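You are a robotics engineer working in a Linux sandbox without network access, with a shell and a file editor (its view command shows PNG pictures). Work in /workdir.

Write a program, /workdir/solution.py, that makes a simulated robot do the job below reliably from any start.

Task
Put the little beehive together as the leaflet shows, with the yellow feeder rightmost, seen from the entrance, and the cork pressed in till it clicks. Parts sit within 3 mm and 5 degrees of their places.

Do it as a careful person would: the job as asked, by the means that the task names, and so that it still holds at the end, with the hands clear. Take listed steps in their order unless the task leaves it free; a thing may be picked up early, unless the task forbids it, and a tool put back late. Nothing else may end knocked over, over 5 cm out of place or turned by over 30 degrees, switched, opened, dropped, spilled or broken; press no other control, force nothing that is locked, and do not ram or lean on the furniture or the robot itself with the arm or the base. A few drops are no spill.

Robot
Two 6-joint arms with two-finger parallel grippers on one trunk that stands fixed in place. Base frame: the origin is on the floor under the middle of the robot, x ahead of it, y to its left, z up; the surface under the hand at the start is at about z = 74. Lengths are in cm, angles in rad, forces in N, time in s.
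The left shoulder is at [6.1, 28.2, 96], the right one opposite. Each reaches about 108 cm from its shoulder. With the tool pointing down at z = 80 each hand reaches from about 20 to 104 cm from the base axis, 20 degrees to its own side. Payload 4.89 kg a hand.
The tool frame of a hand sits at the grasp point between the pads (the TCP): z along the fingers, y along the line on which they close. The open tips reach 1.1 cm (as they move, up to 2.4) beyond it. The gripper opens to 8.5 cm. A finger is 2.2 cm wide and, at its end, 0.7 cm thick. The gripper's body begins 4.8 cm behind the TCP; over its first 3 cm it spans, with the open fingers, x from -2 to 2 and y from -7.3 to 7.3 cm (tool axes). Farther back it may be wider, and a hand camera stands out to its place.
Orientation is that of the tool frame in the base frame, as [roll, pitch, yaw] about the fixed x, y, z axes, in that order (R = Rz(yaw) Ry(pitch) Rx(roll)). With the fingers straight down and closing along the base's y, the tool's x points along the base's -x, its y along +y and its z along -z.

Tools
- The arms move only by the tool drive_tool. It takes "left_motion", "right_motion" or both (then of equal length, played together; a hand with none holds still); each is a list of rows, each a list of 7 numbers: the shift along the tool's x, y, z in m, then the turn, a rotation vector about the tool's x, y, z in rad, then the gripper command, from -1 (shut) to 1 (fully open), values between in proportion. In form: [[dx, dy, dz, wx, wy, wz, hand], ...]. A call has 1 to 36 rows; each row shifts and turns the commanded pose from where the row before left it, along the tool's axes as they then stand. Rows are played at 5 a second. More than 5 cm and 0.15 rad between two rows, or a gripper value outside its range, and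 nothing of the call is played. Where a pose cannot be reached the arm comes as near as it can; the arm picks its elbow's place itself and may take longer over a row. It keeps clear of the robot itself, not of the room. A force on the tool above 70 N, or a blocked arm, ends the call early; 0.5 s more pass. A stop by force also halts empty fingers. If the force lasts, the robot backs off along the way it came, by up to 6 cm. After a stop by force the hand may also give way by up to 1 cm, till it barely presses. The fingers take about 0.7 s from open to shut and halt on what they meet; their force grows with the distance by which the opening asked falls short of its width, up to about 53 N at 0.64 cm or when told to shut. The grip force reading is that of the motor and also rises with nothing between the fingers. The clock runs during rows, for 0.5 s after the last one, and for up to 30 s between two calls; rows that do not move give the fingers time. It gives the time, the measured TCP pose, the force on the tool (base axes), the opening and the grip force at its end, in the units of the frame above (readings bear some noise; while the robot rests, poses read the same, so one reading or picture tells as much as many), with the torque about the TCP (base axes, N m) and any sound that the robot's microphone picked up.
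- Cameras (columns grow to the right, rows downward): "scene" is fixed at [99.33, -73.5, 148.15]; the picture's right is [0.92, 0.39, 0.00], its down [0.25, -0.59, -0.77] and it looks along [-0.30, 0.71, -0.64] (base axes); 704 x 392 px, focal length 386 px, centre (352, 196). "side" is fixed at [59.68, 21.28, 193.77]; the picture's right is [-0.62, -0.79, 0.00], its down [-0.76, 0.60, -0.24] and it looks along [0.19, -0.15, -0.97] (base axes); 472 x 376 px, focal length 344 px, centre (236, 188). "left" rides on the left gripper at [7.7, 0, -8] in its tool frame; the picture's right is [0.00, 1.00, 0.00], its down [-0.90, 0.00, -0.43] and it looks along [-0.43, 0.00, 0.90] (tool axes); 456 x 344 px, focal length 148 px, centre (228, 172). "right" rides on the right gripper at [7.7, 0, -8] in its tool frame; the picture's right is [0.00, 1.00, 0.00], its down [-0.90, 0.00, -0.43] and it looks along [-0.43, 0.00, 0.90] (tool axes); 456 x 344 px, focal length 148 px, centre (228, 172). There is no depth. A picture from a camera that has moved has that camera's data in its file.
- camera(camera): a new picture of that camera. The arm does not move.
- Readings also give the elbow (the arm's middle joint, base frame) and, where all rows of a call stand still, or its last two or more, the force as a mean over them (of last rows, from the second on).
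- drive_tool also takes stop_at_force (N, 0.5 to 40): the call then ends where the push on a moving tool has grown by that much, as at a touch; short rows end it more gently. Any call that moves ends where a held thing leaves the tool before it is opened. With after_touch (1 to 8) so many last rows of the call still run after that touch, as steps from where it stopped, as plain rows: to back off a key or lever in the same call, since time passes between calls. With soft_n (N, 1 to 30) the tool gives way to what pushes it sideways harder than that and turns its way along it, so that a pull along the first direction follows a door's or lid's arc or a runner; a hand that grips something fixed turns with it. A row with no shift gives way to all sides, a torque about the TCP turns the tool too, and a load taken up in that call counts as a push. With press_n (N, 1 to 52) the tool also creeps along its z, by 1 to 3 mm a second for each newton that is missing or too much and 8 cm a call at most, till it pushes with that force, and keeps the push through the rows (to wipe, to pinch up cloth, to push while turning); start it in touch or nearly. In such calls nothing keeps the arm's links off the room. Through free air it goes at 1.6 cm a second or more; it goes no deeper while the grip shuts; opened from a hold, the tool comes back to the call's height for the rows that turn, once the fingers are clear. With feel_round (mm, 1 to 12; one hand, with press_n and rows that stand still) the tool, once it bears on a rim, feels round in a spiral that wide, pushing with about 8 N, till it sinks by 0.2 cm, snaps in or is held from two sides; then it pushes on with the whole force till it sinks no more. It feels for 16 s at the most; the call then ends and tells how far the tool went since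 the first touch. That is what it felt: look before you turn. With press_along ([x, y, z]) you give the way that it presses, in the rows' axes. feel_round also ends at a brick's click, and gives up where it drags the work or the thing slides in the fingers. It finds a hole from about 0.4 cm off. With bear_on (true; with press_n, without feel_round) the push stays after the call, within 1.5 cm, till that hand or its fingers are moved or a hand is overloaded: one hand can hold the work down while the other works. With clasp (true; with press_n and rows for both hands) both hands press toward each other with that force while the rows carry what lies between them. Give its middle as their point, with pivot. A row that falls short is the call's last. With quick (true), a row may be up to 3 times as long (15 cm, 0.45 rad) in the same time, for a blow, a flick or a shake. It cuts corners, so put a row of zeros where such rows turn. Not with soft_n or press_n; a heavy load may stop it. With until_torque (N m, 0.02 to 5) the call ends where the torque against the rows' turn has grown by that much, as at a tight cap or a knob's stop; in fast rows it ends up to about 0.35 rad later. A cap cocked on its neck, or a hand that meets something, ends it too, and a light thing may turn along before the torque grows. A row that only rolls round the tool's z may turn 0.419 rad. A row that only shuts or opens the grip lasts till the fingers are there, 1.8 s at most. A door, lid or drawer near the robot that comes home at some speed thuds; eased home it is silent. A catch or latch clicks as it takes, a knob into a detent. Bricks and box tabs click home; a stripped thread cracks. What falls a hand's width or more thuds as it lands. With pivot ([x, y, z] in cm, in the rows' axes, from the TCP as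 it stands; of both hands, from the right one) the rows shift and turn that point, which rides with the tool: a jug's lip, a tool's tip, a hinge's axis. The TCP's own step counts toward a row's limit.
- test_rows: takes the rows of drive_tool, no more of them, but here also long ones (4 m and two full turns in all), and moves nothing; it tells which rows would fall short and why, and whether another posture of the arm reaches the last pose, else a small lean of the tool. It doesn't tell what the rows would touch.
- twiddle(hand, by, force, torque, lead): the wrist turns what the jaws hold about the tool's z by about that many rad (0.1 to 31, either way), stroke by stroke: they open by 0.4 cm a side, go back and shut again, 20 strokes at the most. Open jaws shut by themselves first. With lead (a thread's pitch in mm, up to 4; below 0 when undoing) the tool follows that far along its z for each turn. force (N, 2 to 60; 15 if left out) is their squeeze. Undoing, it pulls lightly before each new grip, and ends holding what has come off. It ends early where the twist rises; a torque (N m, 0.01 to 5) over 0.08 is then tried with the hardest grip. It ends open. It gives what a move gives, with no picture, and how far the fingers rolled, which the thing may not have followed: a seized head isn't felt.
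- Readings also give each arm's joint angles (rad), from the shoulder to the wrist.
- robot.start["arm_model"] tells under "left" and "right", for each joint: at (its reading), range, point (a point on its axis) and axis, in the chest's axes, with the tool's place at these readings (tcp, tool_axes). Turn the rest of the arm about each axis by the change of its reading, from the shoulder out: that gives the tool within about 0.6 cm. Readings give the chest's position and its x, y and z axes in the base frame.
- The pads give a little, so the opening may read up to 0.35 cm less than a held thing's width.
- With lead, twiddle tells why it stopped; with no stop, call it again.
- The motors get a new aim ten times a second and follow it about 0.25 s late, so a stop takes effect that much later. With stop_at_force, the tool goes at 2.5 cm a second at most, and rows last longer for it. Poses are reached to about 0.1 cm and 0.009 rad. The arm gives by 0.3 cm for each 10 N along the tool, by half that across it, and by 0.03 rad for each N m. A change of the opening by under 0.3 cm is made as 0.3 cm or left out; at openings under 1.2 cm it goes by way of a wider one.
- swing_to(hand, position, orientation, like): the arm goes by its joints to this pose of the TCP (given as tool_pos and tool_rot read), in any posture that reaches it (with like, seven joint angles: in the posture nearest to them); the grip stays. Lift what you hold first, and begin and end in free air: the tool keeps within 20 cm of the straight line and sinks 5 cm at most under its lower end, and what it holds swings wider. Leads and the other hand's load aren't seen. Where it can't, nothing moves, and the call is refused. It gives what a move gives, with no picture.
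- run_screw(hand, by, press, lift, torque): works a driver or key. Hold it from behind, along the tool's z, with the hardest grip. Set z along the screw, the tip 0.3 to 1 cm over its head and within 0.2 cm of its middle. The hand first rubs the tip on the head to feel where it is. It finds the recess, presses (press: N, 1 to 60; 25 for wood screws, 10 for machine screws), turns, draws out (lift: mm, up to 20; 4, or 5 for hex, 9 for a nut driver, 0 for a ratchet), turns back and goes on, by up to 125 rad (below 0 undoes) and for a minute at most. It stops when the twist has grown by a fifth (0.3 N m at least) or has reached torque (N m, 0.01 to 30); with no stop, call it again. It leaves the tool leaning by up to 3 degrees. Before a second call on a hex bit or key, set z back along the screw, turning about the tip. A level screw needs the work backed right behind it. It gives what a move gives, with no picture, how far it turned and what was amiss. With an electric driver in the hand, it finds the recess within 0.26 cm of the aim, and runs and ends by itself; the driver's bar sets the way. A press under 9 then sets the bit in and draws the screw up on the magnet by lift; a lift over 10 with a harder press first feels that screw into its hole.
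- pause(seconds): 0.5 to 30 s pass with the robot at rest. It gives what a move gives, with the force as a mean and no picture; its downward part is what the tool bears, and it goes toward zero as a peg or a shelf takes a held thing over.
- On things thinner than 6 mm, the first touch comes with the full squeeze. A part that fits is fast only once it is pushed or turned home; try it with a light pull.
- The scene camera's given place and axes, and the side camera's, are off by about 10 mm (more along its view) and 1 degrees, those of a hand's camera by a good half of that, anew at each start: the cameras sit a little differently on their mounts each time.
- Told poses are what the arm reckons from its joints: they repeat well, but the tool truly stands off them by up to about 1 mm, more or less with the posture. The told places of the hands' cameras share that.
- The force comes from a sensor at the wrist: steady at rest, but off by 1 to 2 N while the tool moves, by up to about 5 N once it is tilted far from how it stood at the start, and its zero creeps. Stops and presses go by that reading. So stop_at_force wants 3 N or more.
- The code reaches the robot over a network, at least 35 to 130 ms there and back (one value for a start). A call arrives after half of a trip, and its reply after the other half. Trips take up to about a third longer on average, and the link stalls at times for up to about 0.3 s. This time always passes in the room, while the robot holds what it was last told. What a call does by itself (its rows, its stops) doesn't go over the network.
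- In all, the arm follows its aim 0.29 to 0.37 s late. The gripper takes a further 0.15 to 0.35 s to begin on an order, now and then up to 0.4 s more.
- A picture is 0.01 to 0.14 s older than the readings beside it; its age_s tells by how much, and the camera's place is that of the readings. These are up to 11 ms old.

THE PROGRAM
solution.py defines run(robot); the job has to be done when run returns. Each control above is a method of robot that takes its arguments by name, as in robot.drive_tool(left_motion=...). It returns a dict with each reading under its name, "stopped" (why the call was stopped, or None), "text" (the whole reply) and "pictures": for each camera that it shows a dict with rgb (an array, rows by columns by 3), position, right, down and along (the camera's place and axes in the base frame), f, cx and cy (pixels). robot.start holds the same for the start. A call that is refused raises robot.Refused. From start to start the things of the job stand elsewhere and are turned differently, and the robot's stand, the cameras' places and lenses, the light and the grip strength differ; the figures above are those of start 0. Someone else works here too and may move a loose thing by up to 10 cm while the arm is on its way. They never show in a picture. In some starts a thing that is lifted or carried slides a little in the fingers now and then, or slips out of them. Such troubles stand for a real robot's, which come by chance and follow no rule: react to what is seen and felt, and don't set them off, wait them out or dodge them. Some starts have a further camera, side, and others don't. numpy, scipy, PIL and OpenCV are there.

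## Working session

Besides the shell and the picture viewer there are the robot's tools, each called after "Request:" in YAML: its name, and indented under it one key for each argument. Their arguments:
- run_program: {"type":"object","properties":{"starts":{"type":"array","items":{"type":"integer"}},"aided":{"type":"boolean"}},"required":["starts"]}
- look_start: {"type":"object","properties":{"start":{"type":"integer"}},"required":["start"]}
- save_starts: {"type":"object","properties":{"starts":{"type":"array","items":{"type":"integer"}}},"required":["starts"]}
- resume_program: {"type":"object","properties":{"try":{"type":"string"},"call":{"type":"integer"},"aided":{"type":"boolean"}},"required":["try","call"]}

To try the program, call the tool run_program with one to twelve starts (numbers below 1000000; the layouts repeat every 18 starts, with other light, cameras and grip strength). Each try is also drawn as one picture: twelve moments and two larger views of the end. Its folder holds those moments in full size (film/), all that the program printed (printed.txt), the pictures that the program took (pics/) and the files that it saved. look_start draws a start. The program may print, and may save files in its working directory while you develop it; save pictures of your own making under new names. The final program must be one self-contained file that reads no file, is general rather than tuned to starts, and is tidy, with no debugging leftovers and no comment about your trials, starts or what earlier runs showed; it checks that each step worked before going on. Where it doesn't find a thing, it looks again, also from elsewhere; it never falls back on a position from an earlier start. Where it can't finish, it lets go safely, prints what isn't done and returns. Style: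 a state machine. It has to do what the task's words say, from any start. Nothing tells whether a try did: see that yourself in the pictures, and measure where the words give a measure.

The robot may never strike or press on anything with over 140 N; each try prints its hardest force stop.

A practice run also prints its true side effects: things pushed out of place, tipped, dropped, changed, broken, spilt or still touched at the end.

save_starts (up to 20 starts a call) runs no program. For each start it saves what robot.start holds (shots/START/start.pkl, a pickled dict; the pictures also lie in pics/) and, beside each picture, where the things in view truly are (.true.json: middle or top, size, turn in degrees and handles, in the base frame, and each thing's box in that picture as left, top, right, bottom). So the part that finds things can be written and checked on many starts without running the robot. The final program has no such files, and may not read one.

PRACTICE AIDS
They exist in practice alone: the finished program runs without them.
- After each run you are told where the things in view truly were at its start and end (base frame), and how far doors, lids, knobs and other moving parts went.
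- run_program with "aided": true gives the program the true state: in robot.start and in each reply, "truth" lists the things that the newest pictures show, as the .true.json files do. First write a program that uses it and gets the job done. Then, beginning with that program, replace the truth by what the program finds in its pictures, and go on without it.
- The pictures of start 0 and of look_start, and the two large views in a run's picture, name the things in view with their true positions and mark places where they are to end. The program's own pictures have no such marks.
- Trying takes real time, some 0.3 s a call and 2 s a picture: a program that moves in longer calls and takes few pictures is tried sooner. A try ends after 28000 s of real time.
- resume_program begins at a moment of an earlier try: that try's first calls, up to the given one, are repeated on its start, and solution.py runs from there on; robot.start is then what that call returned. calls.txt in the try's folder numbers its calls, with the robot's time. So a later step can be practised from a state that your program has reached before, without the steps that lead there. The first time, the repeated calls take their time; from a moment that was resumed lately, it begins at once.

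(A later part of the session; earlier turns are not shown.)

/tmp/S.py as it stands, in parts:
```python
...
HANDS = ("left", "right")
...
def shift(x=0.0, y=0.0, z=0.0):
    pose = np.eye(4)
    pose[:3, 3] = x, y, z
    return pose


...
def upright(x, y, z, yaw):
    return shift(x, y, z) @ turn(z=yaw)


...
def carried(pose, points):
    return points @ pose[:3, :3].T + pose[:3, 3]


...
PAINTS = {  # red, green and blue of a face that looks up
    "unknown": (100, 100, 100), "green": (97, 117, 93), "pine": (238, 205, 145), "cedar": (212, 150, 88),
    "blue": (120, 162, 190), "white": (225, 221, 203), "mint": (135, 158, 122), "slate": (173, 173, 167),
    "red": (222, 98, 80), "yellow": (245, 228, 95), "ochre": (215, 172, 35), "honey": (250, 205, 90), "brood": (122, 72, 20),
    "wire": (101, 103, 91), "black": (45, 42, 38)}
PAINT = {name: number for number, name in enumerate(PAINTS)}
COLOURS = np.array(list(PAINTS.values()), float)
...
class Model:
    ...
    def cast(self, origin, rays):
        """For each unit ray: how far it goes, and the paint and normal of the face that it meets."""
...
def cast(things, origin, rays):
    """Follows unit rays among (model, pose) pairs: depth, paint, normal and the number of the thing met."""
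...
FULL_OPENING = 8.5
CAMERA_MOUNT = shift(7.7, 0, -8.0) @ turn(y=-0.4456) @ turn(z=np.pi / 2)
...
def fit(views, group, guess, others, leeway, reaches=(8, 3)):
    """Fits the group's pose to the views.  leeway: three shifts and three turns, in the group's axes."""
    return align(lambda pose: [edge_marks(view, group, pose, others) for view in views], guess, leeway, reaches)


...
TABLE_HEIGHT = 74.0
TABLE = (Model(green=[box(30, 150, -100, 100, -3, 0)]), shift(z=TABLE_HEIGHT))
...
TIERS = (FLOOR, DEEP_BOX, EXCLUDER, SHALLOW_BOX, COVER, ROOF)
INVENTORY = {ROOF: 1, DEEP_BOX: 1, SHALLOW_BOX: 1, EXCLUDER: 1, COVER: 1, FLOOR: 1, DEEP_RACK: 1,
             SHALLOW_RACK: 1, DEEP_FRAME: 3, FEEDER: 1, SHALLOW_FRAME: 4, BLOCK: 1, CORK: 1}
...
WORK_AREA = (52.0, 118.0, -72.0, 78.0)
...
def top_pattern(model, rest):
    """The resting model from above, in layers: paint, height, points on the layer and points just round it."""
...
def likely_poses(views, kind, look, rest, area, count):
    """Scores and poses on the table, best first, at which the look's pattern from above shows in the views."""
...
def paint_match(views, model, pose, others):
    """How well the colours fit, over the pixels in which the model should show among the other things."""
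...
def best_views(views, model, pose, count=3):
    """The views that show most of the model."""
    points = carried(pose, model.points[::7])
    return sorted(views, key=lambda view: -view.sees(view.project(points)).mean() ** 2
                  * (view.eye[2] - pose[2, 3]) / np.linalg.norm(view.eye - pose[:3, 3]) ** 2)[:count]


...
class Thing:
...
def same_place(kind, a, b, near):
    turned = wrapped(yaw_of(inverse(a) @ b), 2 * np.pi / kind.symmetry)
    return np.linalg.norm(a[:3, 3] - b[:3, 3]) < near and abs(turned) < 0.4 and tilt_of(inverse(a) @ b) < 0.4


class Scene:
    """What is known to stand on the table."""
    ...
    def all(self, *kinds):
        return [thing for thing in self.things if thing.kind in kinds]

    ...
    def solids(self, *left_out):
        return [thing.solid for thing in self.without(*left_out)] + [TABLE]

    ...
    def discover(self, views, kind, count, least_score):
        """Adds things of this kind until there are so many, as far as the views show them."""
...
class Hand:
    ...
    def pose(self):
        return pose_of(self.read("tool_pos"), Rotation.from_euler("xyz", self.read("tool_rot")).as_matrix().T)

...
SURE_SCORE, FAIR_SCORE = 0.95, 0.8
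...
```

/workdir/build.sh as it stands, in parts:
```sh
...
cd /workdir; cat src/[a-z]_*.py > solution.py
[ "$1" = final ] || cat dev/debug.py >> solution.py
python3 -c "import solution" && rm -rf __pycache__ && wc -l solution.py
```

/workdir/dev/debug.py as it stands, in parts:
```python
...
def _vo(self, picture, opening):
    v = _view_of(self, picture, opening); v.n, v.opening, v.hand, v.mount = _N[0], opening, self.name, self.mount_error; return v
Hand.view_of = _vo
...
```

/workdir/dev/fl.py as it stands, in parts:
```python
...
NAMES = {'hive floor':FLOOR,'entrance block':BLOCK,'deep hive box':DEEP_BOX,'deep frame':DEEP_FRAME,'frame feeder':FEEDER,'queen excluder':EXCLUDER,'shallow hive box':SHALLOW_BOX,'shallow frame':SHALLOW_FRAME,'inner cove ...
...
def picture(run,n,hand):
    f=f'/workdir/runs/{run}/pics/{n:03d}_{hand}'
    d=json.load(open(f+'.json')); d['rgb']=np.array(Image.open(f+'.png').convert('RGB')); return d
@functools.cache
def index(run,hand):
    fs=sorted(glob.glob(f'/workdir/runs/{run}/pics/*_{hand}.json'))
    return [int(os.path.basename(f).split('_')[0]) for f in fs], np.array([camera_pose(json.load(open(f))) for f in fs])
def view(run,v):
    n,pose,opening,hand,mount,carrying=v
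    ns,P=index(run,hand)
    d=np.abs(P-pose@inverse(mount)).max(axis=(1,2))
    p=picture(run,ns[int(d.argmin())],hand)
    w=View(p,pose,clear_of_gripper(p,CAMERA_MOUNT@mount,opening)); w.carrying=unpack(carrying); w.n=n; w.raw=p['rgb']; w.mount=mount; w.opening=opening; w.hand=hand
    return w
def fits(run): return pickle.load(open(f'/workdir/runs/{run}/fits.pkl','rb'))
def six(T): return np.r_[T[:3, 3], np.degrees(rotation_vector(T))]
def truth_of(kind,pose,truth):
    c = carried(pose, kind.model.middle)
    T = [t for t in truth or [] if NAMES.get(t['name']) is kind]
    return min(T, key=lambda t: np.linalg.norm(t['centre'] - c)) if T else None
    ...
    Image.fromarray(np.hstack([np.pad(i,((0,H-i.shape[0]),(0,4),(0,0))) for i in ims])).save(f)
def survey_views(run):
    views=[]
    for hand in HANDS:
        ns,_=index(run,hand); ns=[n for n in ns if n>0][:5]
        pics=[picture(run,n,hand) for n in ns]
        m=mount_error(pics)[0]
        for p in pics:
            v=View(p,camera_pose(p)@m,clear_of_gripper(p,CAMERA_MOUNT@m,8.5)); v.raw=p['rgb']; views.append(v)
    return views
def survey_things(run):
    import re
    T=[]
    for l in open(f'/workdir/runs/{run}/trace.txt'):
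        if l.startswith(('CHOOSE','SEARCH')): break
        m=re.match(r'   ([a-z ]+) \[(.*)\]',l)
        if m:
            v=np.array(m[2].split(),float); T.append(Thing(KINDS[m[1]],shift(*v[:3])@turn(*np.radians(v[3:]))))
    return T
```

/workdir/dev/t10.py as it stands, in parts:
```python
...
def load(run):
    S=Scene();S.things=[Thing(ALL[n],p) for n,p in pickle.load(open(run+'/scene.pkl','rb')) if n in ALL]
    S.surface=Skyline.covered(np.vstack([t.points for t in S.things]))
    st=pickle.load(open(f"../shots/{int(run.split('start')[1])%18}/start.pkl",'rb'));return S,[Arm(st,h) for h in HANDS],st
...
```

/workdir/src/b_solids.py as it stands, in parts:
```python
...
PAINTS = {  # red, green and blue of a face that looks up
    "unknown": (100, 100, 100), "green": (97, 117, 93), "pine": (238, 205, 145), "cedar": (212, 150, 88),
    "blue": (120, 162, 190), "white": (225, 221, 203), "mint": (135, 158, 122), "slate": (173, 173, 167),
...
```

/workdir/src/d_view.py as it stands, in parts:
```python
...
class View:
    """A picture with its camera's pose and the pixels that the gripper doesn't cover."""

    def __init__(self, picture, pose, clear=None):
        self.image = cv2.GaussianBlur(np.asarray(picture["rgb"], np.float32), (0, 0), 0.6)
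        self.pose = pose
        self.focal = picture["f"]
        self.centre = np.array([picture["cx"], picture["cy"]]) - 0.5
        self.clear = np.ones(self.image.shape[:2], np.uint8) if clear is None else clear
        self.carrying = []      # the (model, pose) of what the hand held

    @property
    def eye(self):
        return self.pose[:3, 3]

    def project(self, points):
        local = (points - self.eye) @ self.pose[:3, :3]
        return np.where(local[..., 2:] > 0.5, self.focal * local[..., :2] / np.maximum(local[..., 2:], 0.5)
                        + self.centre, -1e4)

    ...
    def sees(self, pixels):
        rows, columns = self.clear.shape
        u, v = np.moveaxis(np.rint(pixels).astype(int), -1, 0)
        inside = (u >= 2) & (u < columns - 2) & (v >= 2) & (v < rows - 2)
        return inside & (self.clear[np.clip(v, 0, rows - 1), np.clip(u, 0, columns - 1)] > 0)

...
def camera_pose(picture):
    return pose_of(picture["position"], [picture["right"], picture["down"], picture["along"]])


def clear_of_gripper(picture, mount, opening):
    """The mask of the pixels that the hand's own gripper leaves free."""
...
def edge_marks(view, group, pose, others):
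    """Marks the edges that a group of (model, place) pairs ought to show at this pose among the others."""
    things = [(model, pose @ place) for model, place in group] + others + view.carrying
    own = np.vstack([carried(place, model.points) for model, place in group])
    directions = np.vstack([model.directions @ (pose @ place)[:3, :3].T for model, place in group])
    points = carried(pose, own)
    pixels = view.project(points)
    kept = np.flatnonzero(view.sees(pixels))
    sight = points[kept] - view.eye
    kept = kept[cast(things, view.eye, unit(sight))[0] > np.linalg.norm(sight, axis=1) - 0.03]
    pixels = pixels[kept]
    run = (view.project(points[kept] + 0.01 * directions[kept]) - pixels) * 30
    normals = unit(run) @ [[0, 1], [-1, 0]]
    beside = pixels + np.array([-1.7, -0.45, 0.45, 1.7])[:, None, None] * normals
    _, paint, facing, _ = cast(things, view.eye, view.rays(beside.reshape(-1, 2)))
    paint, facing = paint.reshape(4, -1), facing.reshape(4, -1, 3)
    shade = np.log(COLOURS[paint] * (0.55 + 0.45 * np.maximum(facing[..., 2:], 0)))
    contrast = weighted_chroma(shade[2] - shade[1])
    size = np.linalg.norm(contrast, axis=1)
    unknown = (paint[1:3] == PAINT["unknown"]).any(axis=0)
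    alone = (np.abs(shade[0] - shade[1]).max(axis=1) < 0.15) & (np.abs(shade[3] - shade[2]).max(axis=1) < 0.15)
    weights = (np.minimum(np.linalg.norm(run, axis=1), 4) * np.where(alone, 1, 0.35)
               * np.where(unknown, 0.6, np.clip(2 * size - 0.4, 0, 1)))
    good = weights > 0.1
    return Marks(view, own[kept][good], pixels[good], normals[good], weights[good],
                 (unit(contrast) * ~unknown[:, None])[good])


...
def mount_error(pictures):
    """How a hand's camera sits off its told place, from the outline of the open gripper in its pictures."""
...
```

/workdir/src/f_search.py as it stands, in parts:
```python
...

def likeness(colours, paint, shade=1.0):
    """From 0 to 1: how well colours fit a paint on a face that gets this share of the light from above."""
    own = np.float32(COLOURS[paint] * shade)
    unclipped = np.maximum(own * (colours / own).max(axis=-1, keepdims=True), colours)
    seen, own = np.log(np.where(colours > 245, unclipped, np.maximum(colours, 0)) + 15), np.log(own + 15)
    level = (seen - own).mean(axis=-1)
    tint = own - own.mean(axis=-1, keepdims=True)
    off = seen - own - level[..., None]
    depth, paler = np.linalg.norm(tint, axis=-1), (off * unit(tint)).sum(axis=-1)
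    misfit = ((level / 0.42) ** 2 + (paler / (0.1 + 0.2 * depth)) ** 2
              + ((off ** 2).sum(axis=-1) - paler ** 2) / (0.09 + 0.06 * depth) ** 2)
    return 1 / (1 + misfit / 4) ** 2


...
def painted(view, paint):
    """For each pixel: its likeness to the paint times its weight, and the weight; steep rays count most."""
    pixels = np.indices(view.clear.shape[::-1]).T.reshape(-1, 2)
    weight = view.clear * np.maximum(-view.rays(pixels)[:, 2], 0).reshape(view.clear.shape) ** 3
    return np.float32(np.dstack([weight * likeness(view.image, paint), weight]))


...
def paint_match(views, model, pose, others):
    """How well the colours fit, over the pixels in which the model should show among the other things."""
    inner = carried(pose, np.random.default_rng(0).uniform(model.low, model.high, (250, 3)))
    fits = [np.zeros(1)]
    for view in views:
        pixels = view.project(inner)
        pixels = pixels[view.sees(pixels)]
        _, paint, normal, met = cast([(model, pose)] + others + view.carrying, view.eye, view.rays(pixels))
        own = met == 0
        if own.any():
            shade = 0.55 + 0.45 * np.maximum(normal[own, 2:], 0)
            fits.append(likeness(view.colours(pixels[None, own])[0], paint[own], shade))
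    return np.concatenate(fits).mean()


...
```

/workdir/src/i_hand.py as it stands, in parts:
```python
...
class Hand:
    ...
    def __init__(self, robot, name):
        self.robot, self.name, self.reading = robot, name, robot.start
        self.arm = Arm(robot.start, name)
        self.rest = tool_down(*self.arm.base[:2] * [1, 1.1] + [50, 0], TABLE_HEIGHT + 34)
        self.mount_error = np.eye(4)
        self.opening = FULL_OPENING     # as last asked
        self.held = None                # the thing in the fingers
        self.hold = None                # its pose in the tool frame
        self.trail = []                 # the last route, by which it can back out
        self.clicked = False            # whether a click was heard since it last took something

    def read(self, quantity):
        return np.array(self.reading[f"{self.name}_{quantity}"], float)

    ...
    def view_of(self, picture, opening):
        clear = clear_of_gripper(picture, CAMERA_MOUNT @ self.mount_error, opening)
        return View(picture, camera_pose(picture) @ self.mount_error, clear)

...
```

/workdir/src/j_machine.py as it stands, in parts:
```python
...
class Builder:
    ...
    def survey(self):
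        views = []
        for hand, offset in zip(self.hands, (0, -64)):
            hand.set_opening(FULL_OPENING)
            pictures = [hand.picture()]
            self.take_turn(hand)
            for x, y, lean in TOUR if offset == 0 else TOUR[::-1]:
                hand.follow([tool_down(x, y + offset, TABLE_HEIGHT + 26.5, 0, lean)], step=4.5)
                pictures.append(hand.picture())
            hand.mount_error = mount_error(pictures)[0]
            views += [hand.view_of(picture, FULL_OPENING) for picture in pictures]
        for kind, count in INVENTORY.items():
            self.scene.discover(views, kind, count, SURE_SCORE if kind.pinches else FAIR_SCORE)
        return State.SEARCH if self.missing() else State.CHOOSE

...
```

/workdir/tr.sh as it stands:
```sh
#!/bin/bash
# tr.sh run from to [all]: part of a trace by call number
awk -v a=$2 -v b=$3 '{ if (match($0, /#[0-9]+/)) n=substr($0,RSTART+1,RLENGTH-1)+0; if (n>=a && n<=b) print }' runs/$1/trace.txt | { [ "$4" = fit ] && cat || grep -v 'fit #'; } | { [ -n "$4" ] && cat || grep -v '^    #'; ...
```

```bash
cd /workdir && export OMP_NUM_THREADS=1 OPENBLAS_NUM_THREADS=1; python - <<'E'
def sub(f,a,b,n=1):
    s=open(f).read(); assert s.count(a)>=1,(f,a); open(f,'w').write(s.replace(a,b,n))
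sub('src/d_view.py','''    def __init__(self, picture, pose, clear=None):''','''    def __init__(self, picture, pose, clear=None, gain=1.0):''')
sub('src/d_view.py','''        self.carrying = []      # the (model, pose) of what the hand held
''','''        self.paints = COLOURS * gain    # as they look to this camera, in this light
        self.carrying = []              # the (model, pose) of what the hand held
''')
sub('src/d_view.py','''np.log(COLOURS[paint] * (0.55 + 0.45 * np.maximum(facing[..., 2:], 0)))''','''np.log(np.minimum(view.paints[paint] * (0.55 + 0.45 * np.maximum(facing[..., 2:], 0)), 255))''')
sub('src/f_search.py','''def likeness(colours, paint, shade=1.0):
    """From 0 to 1: how well colours fit a paint on a face that gets this share of the light from above."""
    own = np.float32(COLOURS[paint] * shade)
''','''def light_gain(views):
    """How bright the table's green looks in one camera's views, in red, green and blue."""
    colours = []
    for view in views:
        pixels = view.project(np.mgrid[62:100, -58:58, TABLE_HEIGHT:TABLE_HEIGHT + 1].reshape(3, -1).T)
        colours.extend(view.colours(pixels[None, view.sees(pixels)])[0])
    red, green, blue = np.transpose(colours)
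    return np.median(np.array(colours)[(green > 0.98 * red) & (green > blue)], axis=0) / COLOURS[PAINT["green"]]


def likeness(colours, own):
    """From 0 to 1: how well colours in a picture fit a paint's own."""
''')
sub('src/f_search.py','''likeness(view.image, paint)''','''likeness(view.image, np.float32(view.paints[paint]))''')
sub('src/f_search.py','''[0], paint[own], shade))''','''[0], view.paints[paint[own]] * shade))''')
sub('src/i_hand.py','''        self.mount_error = np.eye(4)
''','''        self.mount_error, self.gain = np.eye(4), 1.0
''')
sub('src/i_hand.py','''@ self.mount_error, clear)''','''@ self.mount_error, clear, self.gain)''')
sub('src/j_machine.py','''            hand.mount_error = mount_error(pictures)[0]
''','''            hand.mount_error = mount_error(pictures)[0]
            hand.gain = light_gain([hand.view_of(picture, FULL_OPENING) for picture in pictures])
''')
sub('dev/debug.py','''v.n, v.opening, v.hand, v.mount = _N[0], opening, self.name, self.mount_error''','''v.n, v.opening, v.hand, v.mount = _N[0], opening, self.name, self.mount_error''')
s=open('dev/fl.py').read()
s=s.replace("clear_of_gripper(p,CAMERA_MOUNT@mount,opening));","clear_of_gripper(p,CAMERA_MOUNT@mount,opening),calib(run,hand)[1]);")
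i=s.index('def survey_views'); j=s.index('def survey_things')
s=s[:i]+'''@functools.cache
def calib(run,hand):
    f=f'/workdir/runs/{run}/calib_{hand}.pkl'
    ns,_=index(run,hand); ns=[n for n in ns if n>0][:5]
    pics=[picture(run,n,hand) for n in ns]
    if not os.path.exists(f): pickle.dump(mount_error(pics)[0],open(f,'wb'))
    m=pickle.load(open(f,'rb'))
    return m,light_gain([View(p,camera_pose(p)@m,clear_of_gripper(p,CAMERA_MOUNT@m,8.5)) for p in pics]),pics
def survey_views(run):
    views=[]
    for hand in HANDS:
        m,g,pics=calib(run,hand)
        for p in pics:
            v=View(p,camera_pose(p)@m,clear_of_gripper(p,CAMERA_MOUNT@m,8.5),g); v.raw=p['rgb']; views.append(v)
    return views
'''+s[j:]
open('dev/fl.py','w').write(s)
E
cd dev; cat > t27.py <<'E'
from fl import *
np.set_printoptions(precision=0, suppress=True, linewidth=250)
acc={}
for s in range(36,47):
    run=f'012_start{s}'; views=survey_views(run); th=survey_things(run); solids=[t.solid for t in th]+[TABLE]
    for v in views:
        g=v.paints[0]/100
        px=np.indices((228,172)).T.reshape(-1,2)*2.0+1; px=px[v.sees(px)]
        rays=v.rays(px); d,paint,n,met=cast(solids,v.eye,rays); hit=v.eye+rays*np.minimum(d,999)[:,None]
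        ok=(hit[:,0]>60)&(hit[:,0]<110)&(np.abs(hit[:,1])<58)&(rays[:,2]<-0.5)&(g.max()<1.08)
        c=v.colours(px[None])[0]/g
        for m in set(met[ok]):
          name=th[m].kind.name if m<len(th) and m>=0 else 'table'
          for p in set(paint[ok&(met==m)]):
            for k,sel in (('up',n[:,2]>0.9),('side',np.abs(n[:,2])<0.2)):
                acc.setdefault((list(PAINTS)[p],name),{}).setdefault(k,[]).append(c[ok&(paint==p)&(met==m)&sel])
for (p,name),d in sorted(acc.items()):
    o=[]
    for k,L in d.items():
        L=np.vstack(L)
        if len(L)>50: o.append(f"{k} {np.median(L,axis=0)} ({np.percentile(L[:,1],15):.0f}-{np.percentile(L[:,1],85):.0f})")
    print(p,PAINTS[p],name,*o)
E
python t27.py
```

```text
blue (120, 162, 190) deep box up [129. 156. 168.] (135-186) side [ 66.  90. 103.] (73-108)
brood (122, 72, 20) deep frame side [62. 36. 10.] (23-64)
cedar (212, 150, 88) deep frame up [202. 146.  88.] (128-168) side [87. 53. 23.] (36-87)
cedar (212, 150, 88) deep rack up [180. 128.  78.] (48-163) side [100.  66.  32.] (38-84)
cedar (212, 150, 88) floor up [200. 137.  81.] (109-156) side [104.  66.  31.] (51-87)
cedar (212, 150, 88) inner cover up [200. 143.  82.] (124-157) side [102.  68.  33.] (45-104)
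cedar (212, 150, 88) roof up [230. 159.  96.] (142-180) side [133.  94.  62.] (70-120)
cedar (212, 150, 88) shallow rack up [175. 117.  69.] (79-152) side [97. 62. 30.] (44-87)
green (97, 117, 93) table up [ 99. 117.  92.] (90-151)
honey (250, 205, 90) shallow frame side [143. 109.  45.] (80-130)
mint (135, 158, 122) inner cover up [133. 142. 112.] (118-165) side [67. 78. 59.] (59-98)
ochre (215, 172, 35) feeder up [77. 55. 12.] (45-86) side [125.  92.   6.] (56-136)
pine (238, 205, 145) cork up [230. 192. 130.] (168-213) side [108.  92.  59.] (72-128)
pine (238, 205, 145) deep box up [173. 147. 110.] (121-180) side [111.  80.  44.] (59-105)
pine (238, 205, 145) inner cover up [183. 153. 105.] (130-175) side [128.  85.  43.] (67-106)
pine (238, 205, 145) queen excluder up [237. 192. 130.] (162-221) side [113.  86.  51.] (65-115)
pine (238, 205, 145) roof
pine (238, 205, 145) shallow box up [194. 156. 105.] (127-195) side [111.  81.  44.] (60-106)
pine (238, 205, 145) shallow frame up [259. 216. 147.] (188-244) side [141. 106.  58.] (76-135)
red (222, 98, 80) entrance block up [223. 108.  89.] (79-126) side [102.  48.  35.] (31-83)
slate (173, 173, 167) roof up [178. 172. 163.] (147-196) side [111. 108.  92.] (83-137)
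white (225, 221, 203) roof side [100.  97.  77.] (75-118)
white (225, 221, 203) shallow box up [242. 226. 195.] (200-251) side [152. 142. 113.] (118-166)
wire (101, 103, 91) queen excluder up [112. 110.  96.] (80-164)
yellow (245, 228, 95) feeder up [243. 219.  93.] (174-265) side [164. 118.  26.] (83-181)
```

```bash
cd /workdir && export OMP_NUM_THREADS=1 OPENBLAS_NUM_THREADS=1; sed -i 's/"cedar": (212, 150, 88)/"cedar": (205, 144, 85)/' src/b_solids.py; cd dev; cat > t28.py <<'E'
from fl import *
import time
def start_truth(s):
    return json.load(open(glob.glob(f'/workdir/shots/{s%18}/pics/*scene*.true.json')[0]))
def go(run):
    s=int(run.split('start')[1]); views=survey_views(run); sc=Scene(); t0=time.time(); out=[]
    T=start_truth(s); T=T if isinstance(T,list) else T.get('things',T)
    orig=sc.sightings; log={}
    def sg(views,kind,*a):
        r=orig(views,kind,*a); log.setdefault(kind,[]).extend(r); return r
    sc.sightings=sg
    for kind,count in INVENTORY.items():
        sc.discover(views,kind,count,SURE_SCORE if kind.pinches else FAIR_SCORE)
        got=sc.all(kind); acc=[s_ for s_,p in log[kind] if any(p is t.pose for t in got)]
        rej=[s_ for s_,p in log[kind] if not any(same_place(kind,p,t.pose,1.5) for t in got)]
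        errs=[np.linalg.norm(truth_of(kind,t.pose,T)['centre']-carried(t.pose,kind.model.middle)) for t in got if truth_of(kind,t.pose,T)]
        if len(got)<count or min(acc)<1.05 or max(rej,default=0)>0.8 or max(errs,default=0)>0.45:
            out.append(f"{kind.name[:9]} {len(got)}/{count} a{min(acc,default=0):.2f} r{max(rej,default=0):.2f} e{max(errs,default=0):.1f}")
    print(s,' | '.join(out),round(time.time()-t0),flush=True)
for run in sys.argv[1:]: go(run)
E
(python t28.py 012_start{36,37,38,39,40,41} 006_start{19,21,22,23,24} > /tmp/o1 2>&1 &  python t28.py 012_start{42,43,44,45,46,47} 006_start{25,27,28,29,32,33} > /tmp/o2 2>&1; wait); cat /tmp/o1 /tmp/o2
```

```text
36 roof 1/1 a1.47 r0.99 e0.1 | shallow b 1/1 a1.04 r0.00 e0.1 | queen exc 1/1 a1.23 r0.82 e0.1 | inner cov 1/1 a1.27 r0.94 e0.1 | floor 1/1 a1.38 r1.20 e0.1 | deep rack 1/1 a1.05 r0.84 e0.0 | shallow r 1/1 a1.16 r0.86 e0.0 | deep fram 3/3 a1.06 r0.90 e0.2 | entrance  1/1 a1.38 r0.81 e0.2 17
37 queen exc 1/1 a1.23 r0.96 e0.2 | inner cov 1/1 a1.25 r0.94 e0.1 | floor 1/1 a1.29 r1.15 e0.2 | deep rack 1/1 a1.18 r0.83 e0.0 | deep fram 3/3 a1.11 r1.03 e0.2 | feeder 1/1 a1.11 r0.83 e0.2 | shallow f 4/4 a1.09 r1.05 e0.3 | cork 1/1 a1.40 r1.20 e0.2 18
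38 roof 1/1 a1.53 r1.02 e0.1 | deep box 1/1 a1.25 r0.84 e0.1 | shallow b 1/1 a1.16 r0.81 e0.1 | queen exc 1/1 a1.32 r0.88 e0.1 | inner cov 1/1 a1.29 r0.96 e0.1 | floor 1/1 a1.48 r1.28 e0.1 | deep rack 1/1 a1.13 r0.84 e0.0 | shallow r 1/1 a1.15 r0.90 e0.0 | deep fram 3/3 a1.09 r0.94 e0.3 | shallow f 4/4 a1.11 r0.84 e0.3 18
39 roof 1/1 a1.40 r1.01 e0.3 | deep box 1/1 a1.20 r0.93 e0.2 | shallow b 1/1 a1.02 r0.68 e0.3 | queen exc 0/1 a0.00 r0.00 e0.0 | inner cov 0/1 a0.00 r0.00 e0.0 | floor 1/1 a1.43 r1.23 e0.3 | deep rack 1/1 a1.14 r0.81 e0.0 | deep fram 3/3 a1.26 r1.09 e0.2 | shallow f 4/4 a1.26 r0.91 e0.3 | cork 1/1 a1.38 r0.76 e0.5 16
40 roof 1/1 a1.45 r1.02 e0.1 | queen exc 1/1 a1.32 r0.93 e0.2 | inner cov 1/1 a1.35 r0.93 e0.1 | floor 1/1 a1.36 r1.14 e0.2 | deep rack 1/1 a1.22 r0.94 e0.0 | shallow r 1/1 a1.15 r0.88 e0.0 | deep fram 3/3 a1.26 r1.01 e0.2 | feeder 1/1 a1.17 r0.82 e0.3 | shallow f 4/4 a1.21 r0.94 e0.2 | entrance  1/1 a1.50 r0.81 e0.1 17
41 roof 1/1 a1.43 r0.95 e0.2 | queen exc 1/1 a1.21 r0.82 e0.1 | inner cov 1/1 a1.25 r0.85 e0.1 | floor 1/1 a1.40 r1.23 e0.1 | deep rack 1/1 a1.12 r0.84 e0.0 | deep fram 3/3 a1.16 r0.92 e0.4 | feeder 1/1 a1.00 r0.82 e0.4 | shallow f 4/4 a1.07 r0.96 e0.2 | entrance  1/1 a1.36 r0.92 e0.2 16
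19 roof 1/1 a1.56 r1.02 e0.1 | shallow b 1/1 a1.11 r0.80 e0.1 | queen exc 1/1 a1.30 r0.93 e0.2 | inner cov 1/1 a1.32 r0.95 e0.1 | floor 1/1 a1.40 r1.18 e0.1 | deep rack 1/1 a1.17 r0.85 e0.0 | deep fram 3/3 a1.16 r1.03 e0.4 | shallow f 4/4 a1.28 r1.16 e0.1 | entrance  1/1 a1.54 r0.82 e0.1 15
21 roof 1/1 a1.55 r0.99 e0.1 | deep box 1/1 a1.22 r0.88 e0.1 | queen exc 1/1 a1.30 r0.92 e0.1 | inner cov 1/1 a1.25 r0.91 e0.1 | floor 1/1 a1.44 r1.25 e0.1 | deep rack 1/1 a1.15 r0.83 e0.0 | deep fram 3/3 a1.10 r0.97 e0.2 | shallow f 4/4 a1.23 r1.06 e0.2 | entrance  1/1 a1.47 r0.82 e0.1 17
22 roof 1/1 a1.55 r1.02 e0.1 | queen exc 1/1 a1.33 r0.95 e0.1 | inner cov 1/1 a1.41 r1.03 e0.0 | floor 1/1 a1.36 r1.13 e0.0 | deep rack 1/1 a1.25 r0.95 e0.0 | shallow r 1/1 a1.12 r0.84 e0.0 | deep fram 3/3 a1.21 r1.01 e0.2 | feeder 1/1 a1.19 r0.82 e0.2 | shallow f 4/4 a1.26 r1.04 e0.1 | entrance  1/1 a1.50 r0.85 e0.1 17
23 roof 1/1 a1.52 r1.09 e0.1 | deep box 1/1 a1.23 r0.92 e0.1 | queen exc 1/1 a1.26 r0.89 e0.1 | inner cov 1/1 a1.36 r0.99 e0.1 | floor 1/1 a1.41 r1.24 e0.2 | deep rack 1/1 a1.24 r0.94 e0.0 | shallow r 1/1 a1.07 r0.80 e0.0 | deep fram 3/3 a1.28 r0.96 e0.1 | shallow f 4/4 a1.09 r1.03 e0.3 18
24 roof 1/1 a1.54 r0.96 e0.1 | deep box 1/1 a1.22 r0.88 e0.1 | queen exc 1/1 a1.33 r0.91 e0.1 | inner cov 1/1 a1.37 r1.01 e0.1 | floor 1/1 a1.43 r1.21 e0.1 | deep rack 1/1 a1.15 r0.93 e0.0 | shallow r 1/1 a0.98 r0.72 e0.0 | deep fram 3/3 a1.05 r0.96 e0.2 | feeder 1/1 a1.06 r0.82 e0.1 | shallow f 4/4 a1.32 r1.15 e0.2 18
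42 roof 1/1 a1.40 r0.99 e0.2 | deep box 1/1 a1.23 r0.88 e0.1 | shallow b 1/1 a1.03 r0.68 e0.0 | queen exc 1/1 a1.29 r0.88 e0.1 | inner cov 1/1 a1.25 r0.90 e0.2 | floor 1/1 a1.36 r1.16 e0.1 | deep rack 1/1 a1.15 r0.93 e0.0 | shallow r 1/1 a0.93 r0.67 e0.0 | deep fram 3/3 a1.09 r0.91 e0.2 | shallow f 4/4 a1.18 r1.01 e0.2 18
43 roof 1/1 a1.51 r0.99 e0.1 | deep box 1/1 a1.25 r0.82 e0.1 | queen exc 1/1 a1.29 r0.91 e0.0 | inner cov 1/1 a1.30 r0.90 e0.1 | floor 1/1 a1.46 r1.27 e0.1 | deep rack 1/1 a1.28 r0.99 e0.0 | shallow r 1/1 a1.26 r0.80 e0.0 | deep fram 3/3 a1.30 r1.01 e0.1 | feeder 1/1 a1.21 r0.83 e0.2 | shallow f 4/4 a1.04 r0.74 e0.2 16
44 roof 1/1 a1.47 r0.96 e0.1 | queen exc 1/1 a1.35 r1.01 e0.0 | inner cov 1/1 a1.30 r0.86 e0.1 | floor 1/1 a1.46 r1.26 e0.1 | deep rack 1/1 a1.23 r0.95 e0.0 | shallow r 1/1 a1.23 r1.02 e0.0 | deep fram 3/3 a1.22 r1.26 e0.2 | feeder 1/1 a1.18 r0.81 e0.2 | shallow f 4/4 a1.10 r0.96 e0.1 19
45 roof 1/1 a1.50 r1.01 e0.1 | queen exc 1/1 a1.20 r0.85 e0.1 | inner cov 1/1 a1.26 r0.86 e0.1 | floor 1/1 a1.39 r1.19 e0.1 | deep rack 1/1 a1.14 r0.84 e0.0 | shallow r 1/1 a1.11 r0.89 e0.0 | deep fram 3/3 a1.01 r0.83 e0.2 | feeder 1/1 a1.05 r0.67 e0.3 | shallow f 4/4 a1.16 r1.04 e0.3 17
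46 roof 1/1 a1.43 r0.96 e0.1 | queen exc 1/1 a1.31 r0.94 e0.1 | inner cov 1/1 a1.31 r0.96 e0.1 | floor 1/1 a1.39 r1.22 e0.1 | deep rack 1/1 a1.26 r0.99 e0.0 | shallow r 1/1 a1.01 r0.73 e0.0 | deep fram 3/3 a1.19 r1.24 e0.2 | feeder 1/1 a1.19 r0.86 e0.3 | shallow f 4/4 a1.21 r0.92 e0.2 | entrance  1/1 a1.54 r0.96 e0.2 16
47 roof 1/1 a1.52 r0.99 e0.1 | deep box 1/1 a1.19 r0.84 e0.2 | shallow b 1/1 a0.97 r0.00 e0.2 | queen exc 1/1 a1.23 r0.92 e0.1 | inner cov 1/1 a1.30 r0.95 e0.1 | floor 1/1 a1.39 r1.22 e0.2 | deep rack 1/1 a1.16 r0.87 e0.0 | deep fram 3/3 a1.12 r1.10 e0.3 | feeder 1/1 a1.13 r0.95 e0.2 | shallow f 4/4 a1.26 r0.93 e0.3 | cork 1/1 a1.57 r1.30 e0.2 17
25 roof 1/1 a1.55 r1.06 e0.1 | queen exc 1/1 a1.24 r0.86 e0.1 | inner cov 1/1 a1.27 r0.92 e0.1 | floor 1/1 a1.43 r1.23 e0.0 | deep rack 1/1 a1.21 r0.97 e0.0 | deep fram 3/3 a1.23 r0.99 e0.2 | shallow f 4/4 a1.18 r0.87 e0.2 | entrance  1/1 a1.56 r0.89 e0.1 16
27 roof 1/1 a1.50 r0.94 e0.1 | deep box 1/1 a1.22 r0.81 e0.1 | shallow b 0/1 a0.00 r0.93 e0.0 | queen exc 1/1 a1.27 r0.90 e0.1 | inner cov 1/1 a1.31 r0.96 e0.1 | floor 1/1 a1.43 r1.24 e0.1 | deep rack 1/1 a1.20 r0.85 e0.0 | shallow r 1/1 a1.13 r0.90 e0.0 | deep fram 3/3 a1.12 r0.97 e0.2 | feeder 1/1 a1.08 r0.90 e0.1 | shallow f 4/4 a1.17 r1.00 e0.2 | entrance  1/1 a1.50 r0.90 e0.1 16
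28 roof 1/1 a1.54 r1.01 e0.1 | shallow b 1/1 a1.18 r0.84 e0.0 | queen exc 1/1 a1.26 r0.89 e0.3 | inner cov 1/1 a1.28 r0.96 e0.2 | floor 1/1 a1.45 r1.25 e0.1 | deep rack 1/1 a1.11 r0.91 e0.0 | deep fram 3/3 a1.08 r0.91 e0.2 | feeder 1/1 a0.99 r0.00 e0.4 | shallow f 4/4 a1.18 r1.09 e0.1 18
29 roof 1/1 a1.47 r1.05 e0.1 | deep box 1/1 a1.24 r0.90 e0.1 | queen exc 1/1 a1.27 r0.90 e0.1 | inner cov 1/1 a1.35 r1.00 e0.1 | floor 1/1 a1.46 r1.27 e0.0 | deep rack 1/1 a1.24 r1.03 e0.0 | shallow r 1/1 a1.15 r0.86 e0.0 | deep fram 3/3 a1.21 r1.15 e0.2 | shallow f 4/4 a1.25 r0.99 e0.2 17
32 roof 1/1 a1.55 r1.00 e0.1 | queen exc 1/1 a1.27 r0.86 e0.1 | inner cov 1/1 a1.30 r0.90 e0.1 | deep rack 1/1 a1.16 r0.89 e0.0 | deep fram 3/3 a1.07 r0.93 e0.4 | shallow f 4/4 a1.26 r1.09 e0.2 | entrance  1/1 a1.57 r0.96 e0.1 18
33 roof 1/1 a1.52 r1.03 e0.1 | shallow b 1/1 a1.03 r0.00 e0.1 | queen exc 1/1 a1.29 r0.87 e0.1 | inner cov 1/1 a1.31 r0.97 e0.1 | floor 1/1 a1.34 r1.09 e0.2 | deep rack 1/1 a1.15 r0.81 e0.0 | shallow r 1/1 a0.99 r0.66 e0.0 | deep fram 3/3 a1.05 r0.96 e0.2 | feeder 1/1 a1.13 r0.82 e0.3 | shallow f 4/4 a1.26 r1.04 e0.3 | entrance  1/1 a1.49 r0.80 e0.2 16
```

```bash
cd /workdir/dev && export OMP_NUM_THREADS=1 OPENBLAS_NUM_THREADS=1; cat > t26.py <<'E'
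from fl import *
run=sys.argv[1]; views=survey_views(run); sc=Scene(); th=survey_things(run)
print([v.paints[0]/100 for v in views[::5]])
for kind,count in INVENTORY.items():
    if kind.name in sys.argv[2:]:
        g=[t.pose for t in th if t.kind is kind][0]
        for look in kind.looks:
            near=best_views(views,look,g); r=fit(near,[(look,np.eye(4))],g,sc.solids(),(0.8,0.8,0.3,0.01,0.01,0.1))
            print('true guess',r.match,paint_match(near,look,r.pose,sc.solids()),six(r.pose))
            print([(p,round(float(h),1),len(a),len(b)) for p,h,a,b in top_pattern(look,np.eye(4))])
            print(*[f"{s:.2f} {six(p)[[0,1,5]].round()}" for s,_,p in likely_poses(views,kind,look,np.eye(4),WORK_AREA,25)[:12]])
    sc.discover(views,kind,count,SURE_SCORE if kind.pinches else FAIR_SCORE)
E
python t26.py 012_start39 "queen excluder" "inner cover"
```

```text
[array([0.77, 0.78, 0.8 ]), array([0.78, 0.78, 0.78])]Traceback (most recent call last):
  File "/workdir/dev/t26.py", line 6, in <module>
    g=[t.pose for t in th if t.kind is kind][0]
      ~~~~~~~~~~~~~~~~~~~~~~~~~~~~~~~~~~~~~~^^^
IndexError: list index out of range
```

```bash
cd /workdir/dev && export OMP_NUM_THREADS=1 OPENBLAS_NUM_THREADS=1; cat >> fl.py <<'E'
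def start_truth(run):
    s=int(run.split('start')[1])
    T=json.load(open(glob.glob(f'/workdir/shots/{s%18}/pics/*scene*.true.json')[0]))
    return T if isinstance(T,list) else T.get('things',T)
E
sed -i 's/g=\[t.pose for t in th if t.kind is kind\]\[0\]/t=[t for t in start_truth(run) if NAMES.get(t["name"]) is kind][0]; g=upright(*t["centre"],np.radians(t["yaw"]))@shift(*-kind.model.middle)/' t26.py; echo "side([v.raw for v in views[1:5]],'/tmp/a.png')" >> t26.py; python t26.py 012_start39 "queen excluder" "inner cover"
```

```text
[array([0.77, 0.78, 0.8 ]), array([0.78, 0.78, 0.78])]
true guess 0.8049379949867281 0.6919786058958705 [74.94 19.67 73.56  0.16  0.1   7.36]
[(np.int64(2), 2.6, 1752, 1732), (np.int64(13), 0.6, 4408, 844)]
0.71 [75. 20.  7.] 0.61 [73. 21. 99.] 0.60 [68. 19.  7.] 0.60 [72. 19.  7.] 0.60 [74. 22.  7.] 0.60 [76. 22. 99.] 0.59 [78. 20.  7.] 0.58 [74. 18. 99.] 0.58 [76. 18. 46.] 0.58 [67.  6.  7.] 0.58 [74. 14. 99.] 0.58 [73.  6.  7.]
true guess 0.7858518474254841 0.8026130729358443 [ 105.72   11.63   73.49    0.44   -0.29 -162.13]
[(np.int64(2), 2.5, 840, 1660), (np.int64(3), 1.0, 4314, 892), (np.int64(6), 3.0, 912, 1804)]
0.64 [105.  12.  18.] 0.60 [102.  10.  18.] 0.58 [104.  10. 109.] 0.58 [104.  11.  53.] 0.58 [99. 10. 18.] 0.58 [105.   8.  56.] 0.57 [107.  10. 106.] 0.57 [108.  12.  18.] 0.57 [85. -8. 46.] 0.57 [106.  14. 109.] 0.57 [103.  12. 109.] 0.57 [ 70. -38.  42.]
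```

View /tmp/a.png

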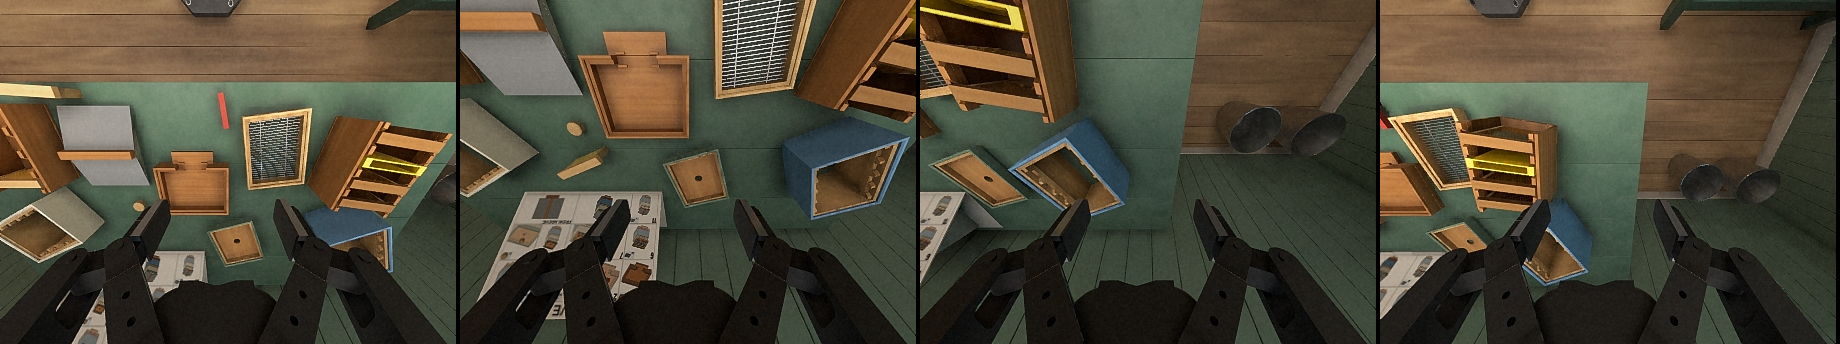

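```bash
cd /workdir/dev && export OMP_NUM_THREADS=1 OPENBLAS_NUM_THREADS=1; cat > t29.py <<'E'
from fl import *
for s in range(36,48):
    run=f'012_start{s}'; views=survey_views(run); T=start_truth(run); out=[]
    th=[Thing(NAMES[t['name']],upright(*t['centre'],np.radians(t['yaw']))@shift(*-NAMES[t['name']].model.middle)) for t in T if t['name'] in NAMES]
    for vs in (views[:5],views[5:]):
        e=[]
        for t in th:
            if t.kind in TIERS:
                near=best_views(vs,t.kind.model,t.pose)
                r=fit(near,[(t.kind.model,np.eye(4))],t.pose,[o.solid for o in th if o is not t]+[TABLE],(0.8,0.8,0.8,0.01,0.01,0.1))
                if r.match>0.68 and r.extent>600: e.append(r.pose[2,3]-74)
        out.append(f"f {vs[0].focal:.1f} z {np.array(e)}")
    print(s,*out)
E
python t29.py; grep -h CHECKED ../runs/012_start39/trace.txt | cut -c1-120 | head -8; cat ../runs/012_start39/pics/003_left.json | head -c 600
```

```text
36 f 147.5 z [-0.   -0.1  -0.07 -0.05  0.11] f 147.5 z [ 0.02 -0.1   0.03  0.08  0.05]
37 f 147.5 z [-0.03  0.02 -0.05 -0.06 -0.01] f 147.5 z [-0.18 -0.22 -0.18 -0.14 -0.1 ]
38 f 147.5 z [ 0.03  0.08  0.02 -0.03  0.03  0.07] f 147.5 z [0.04 0.24 0.04 0.04 0.05 0.05]
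39 f 147.5 z [-0.14 -0.05 -0.01 -0.19  0.05  0.04] f 147.5 z [-0.23 -0.18 -0.34 -0.06 -0.27 -0.02]
40 f 147.5 z [-0.04  0.02 -0.01 -0.07 -0.01  0.11] f 147.5 z [-0.07 -0.06 -0.11 -0.1  -0.05]
41 f 147.5 z [0.21 0.16 0.38] f 147.5 z [-0.01  0.13  0.04 -0.14  0.05  0.01]
42 f 147.5 z [0.11 0.12 0.05 0.11 0.18] f 147.5 z [ 0.01 -0.05  0.04]
43 f 147.5 z [-0.02  0.07  0.    0.05  0.    0.1 ] f 147.5 z [-0.08  0.17 -0.04 -0.07 -0.07  0.03]
44 f 147.5 z [-0.01  0.05 -0.07 -0.03 -0.03  0.15] f 147.5 z [ 0.    0.22 -0.03  0.06 -0.04  0.04]
45 f 147.5 z [0.07 0.11 0.08 0.03 0.08 0.13] f 147.5 z [0.13 0.11 0.09 0.1 ]
46 f 147.5 z [-0.02  0.12 -0.02 -0.03  0.03  0.09] f 147.5 z [0.05 0.1  0.1 ]
47 f 147.5 z [-0.01  0.05 -0.01 -0.09 -0.04  0.03] f 147.5 z [ 0.05 -0.16  0.13  0.12  0.14]
  CHECKED entrance block m 0.78 0.82 aside 0.01 proud 0.00 OK err [-0.06  0.15 -0.05] yaw 0.0 tilt 0.1/0
  CHECKED deep box m 0.83 0.83 aside 0.07 proud 0.07 OK err [ 0.02 -0.02  0.  ] yaw 0.0 tilt 0.0/0
  CHECKED deep frame m 0.64 0.75 aside 0.04 proud 0.01 OK err [-0.02  0.06  0.03] yaw -0.0 tilt 0.1/0
  CHECKED deep frame m 0.72 0.70 aside 0.01 proud -0.00 OK err [-0.02  0.08  0.02] yaw -0.0 tilt 0.1/0
  CHECKED deep frame m 0.67 0.76 aside 0.10 proud -0.02 OK err [ 0.07 -0.02 -0.  ] yaw 0.0 tilt 0.1/0
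  CHECKED feeder m 0.86 0.88 aside 0.14 proud 0.06 OK err [-0.04  0.05  0.  ] yaw 0.1 tilt 0.1/0
  CHECKED queen excluder m 0.80 0.79 aside 0.02 proud -0.05 OK err [0.06 0.   0.04] yaw 0.3 tilt 0.0/0
  CHECKED shallow box m 0.66 0.67 aside 0.07 proud 0.03 OK err [-0.08 -0.2   0.01] yaw 0.0 tilt 0.1/0cat: ../runs/012_start39/pics/003_left.json: No such file or directory
```

```bash
cd /workdir && grep "== queen" runs/012_start3[67]/trace.txt | cut -c1-260; ./tr.sh 012_start36 186 215 | cut -c1-130
```

```text
runs/012_start36/trace.txt:== queen excluder at [72.19 30.78 73.93 -0.03  0.31 -0.57] left lean 0 cant 0 Pinch(x=0, y=-6.4, bottom=1.0, heading=1.5707963267948966, width=1.2, openings=(3.0, 2.0), drawback=0.0) open 3.0/3.0 cost 0.3 -> hive [ 83.35   9.93  88.3
runs/012_start36/trace.txt:== queen excluder at [ 95.98  47.99  73.98  -0.12   0.15 -90.13] left lean 10 cant 0 Pinch(x=-8.2, y=0, bottom=1.0, heading=0, width=1.2, openings=(3.0, 2.0), drawback=0.0) open 3.0/3.0 cost 0.2 -> hive [ 83.38   9.9   88.26   0.01  
runs/012_start37/trace.txt:== queen excluder at [ 73.95  23.77  73.79   0.66   0.02 175.51] left lean 0 cant 0 Pinch(x=0, y=6.4, bottom=1.0, heading=1.5707963267948966, width=1.2, openings=(3.0, 2.0), drawback=0.0) open 3.0/3.0 cost 0.2 -> hive [ 75.96   0.04 
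runs/012_start37/trace.txt:== queen excluder at [  93.9    42.     74.01   -0.18   -0.07 -179.94] left lean 10 cant 0 Pinch(x=0, y=-6.4, bottom=1.0, heading=1.5707963267948966, width=1.2, openings=(3.0, 2.0), drawback=0.0) open 3.0/3.0 cost 0.3 -> hive [ 75.92
runs/012_start37/trace.txt:== queen excluder at [  93.98   41.97   73.99   -0.08    0.2  -179.91] left lean 0 cant 0 Pinch(x=8.2, y=0, bottom=1.0, heading=0, width=1.2, openings=(3.0, 2.0), drawback=0.0) open 3.0/3.0 cost 0.4 -> hive [ 76.04   0.11  88.37  -0.
 hive [ 83.33 9.88 74.01 -0.2 -0.08 -84.63] err [-0.06 0.01 0.06] yaw 0.4 tilt 0.2/0
 misfit aside 0.02 proud 0.00
 CHECKED feeder m 0.66 0.79 aside 0.02 proud 0.00 OK err [ 0.03 -0.01 0.08] yaw -0.6 tilt 0.2/0
CHOOSE #187 real 521
== queen excluder at [72.19 30.78 73.93 -0.03 0.31 -0.57] left lean 0 cant 0 x=0, y=-6.4, bottom=1.0 h1.57 open 3.0/3.0 cost 0.3 -
APPROACH #187 real 521
 locate queen excluder True err [ 0.04 0.02 -0.02] yaw -0.4 tilt 0.3/0
GRASP #190 real 524
 locate queen excluder True err [0.06 0.04 0.08] yaw -0.5 tilt 0.7/0
 hold [-0.02 0.07 -0.17 0.66 -0.39 -0.04] err [0.05 0.01 0.1 ] yaw -0.4 tilt 1.0/0
CARRY #196 real 533
 hold [ 0.1 0.08 -0.28 1.39 -0.35 0.11] err [ 0.02 -0.08 0.12] yaw -0.6 tilt 0.3/1
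 hive [ 83.39 9.9 73.96 0.01 -0.01 -84.65] err [-0.01 0. 0.01] yaw 0.4 tilt 0.0/0
SEAT #199 real 540
 hold [ 0.11 0.15 -0.32 1.64 -0.38 0.07] err [ 0.01 -0.03 0.12] yaw -0.5 tilt 0.5/1
 hive [ 83.39 9.9 73.96 0.01 -0.01 -84.65] err [-0.01 0. 0.01] yaw 0.4 tilt 0.0/0
 lower -0.5 [0. 0.] -> 0.28
 hold [ 0.12 0.09 -0.34 1.73 -0.29 0.1 ] err [ 0. -0.11 0.16] yaw 0.2 tilt 0.3/1
 hive [ 83.39 9.9 73.96 0.01 -0.01 -84.65] err [-0.01 0. 0.01] yaw 0.4 tilt 0.0/0
 misfit aside 0.08 proud 0.33
 hold [ 0.1 0.14 -0.35 1.98 -0.3 0.04] err [ 0.03 -0.08 0.19] yaw 0.2 tilt 0.3/1
 hive [ 83.39 9.9 73.96 0.01 -0.01 -84.65] err [-0.01 0. 0.01] yaw 0.4 tilt 0.0/0
 lower -0.5 [0.14 0. ] -> 0.32
 hold [ 0.1 0.12 -0.35 1.95 -0.29 0.12] err [-0.02 -0.05 0.09] yaw 0.2 tilt 0.3/1
 hive [ 83.39 9.9 73.96 0.01 -0.01 -84.65] err [-0.01 0. 0.01] yaw 0.4 tilt 0.0/0
 misfit aside 0.15 proud 0.36
 hold [ 0.12 0.12 -0.32 1.94 -0.28 0.09] err [-0. -0.08 0.16] yaw 0.2 tilt 0.1/1
 hive [ 83.39 9.9 73.96 0.01 -0.01 -84.65] err [-0.01 0. 0.01] yaw 0.4 tilt 0.0/0
 lower -0.5 [-0.14 0. ] -> 0.34
 hold [ 0.11 0.13 -0.32 2.09 -0.38 0.05] err [ 0.01 -0.06 0.08] yaw 0.2 tilt 0.2/1
 hive [ 83.39 9.9 73.96 0.01 -0.01 -84.65] err [-0.01 0. 0.01] yaw 0.4 tilt 0.0/0
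 misfit aside 0.05 proud 0.34
```

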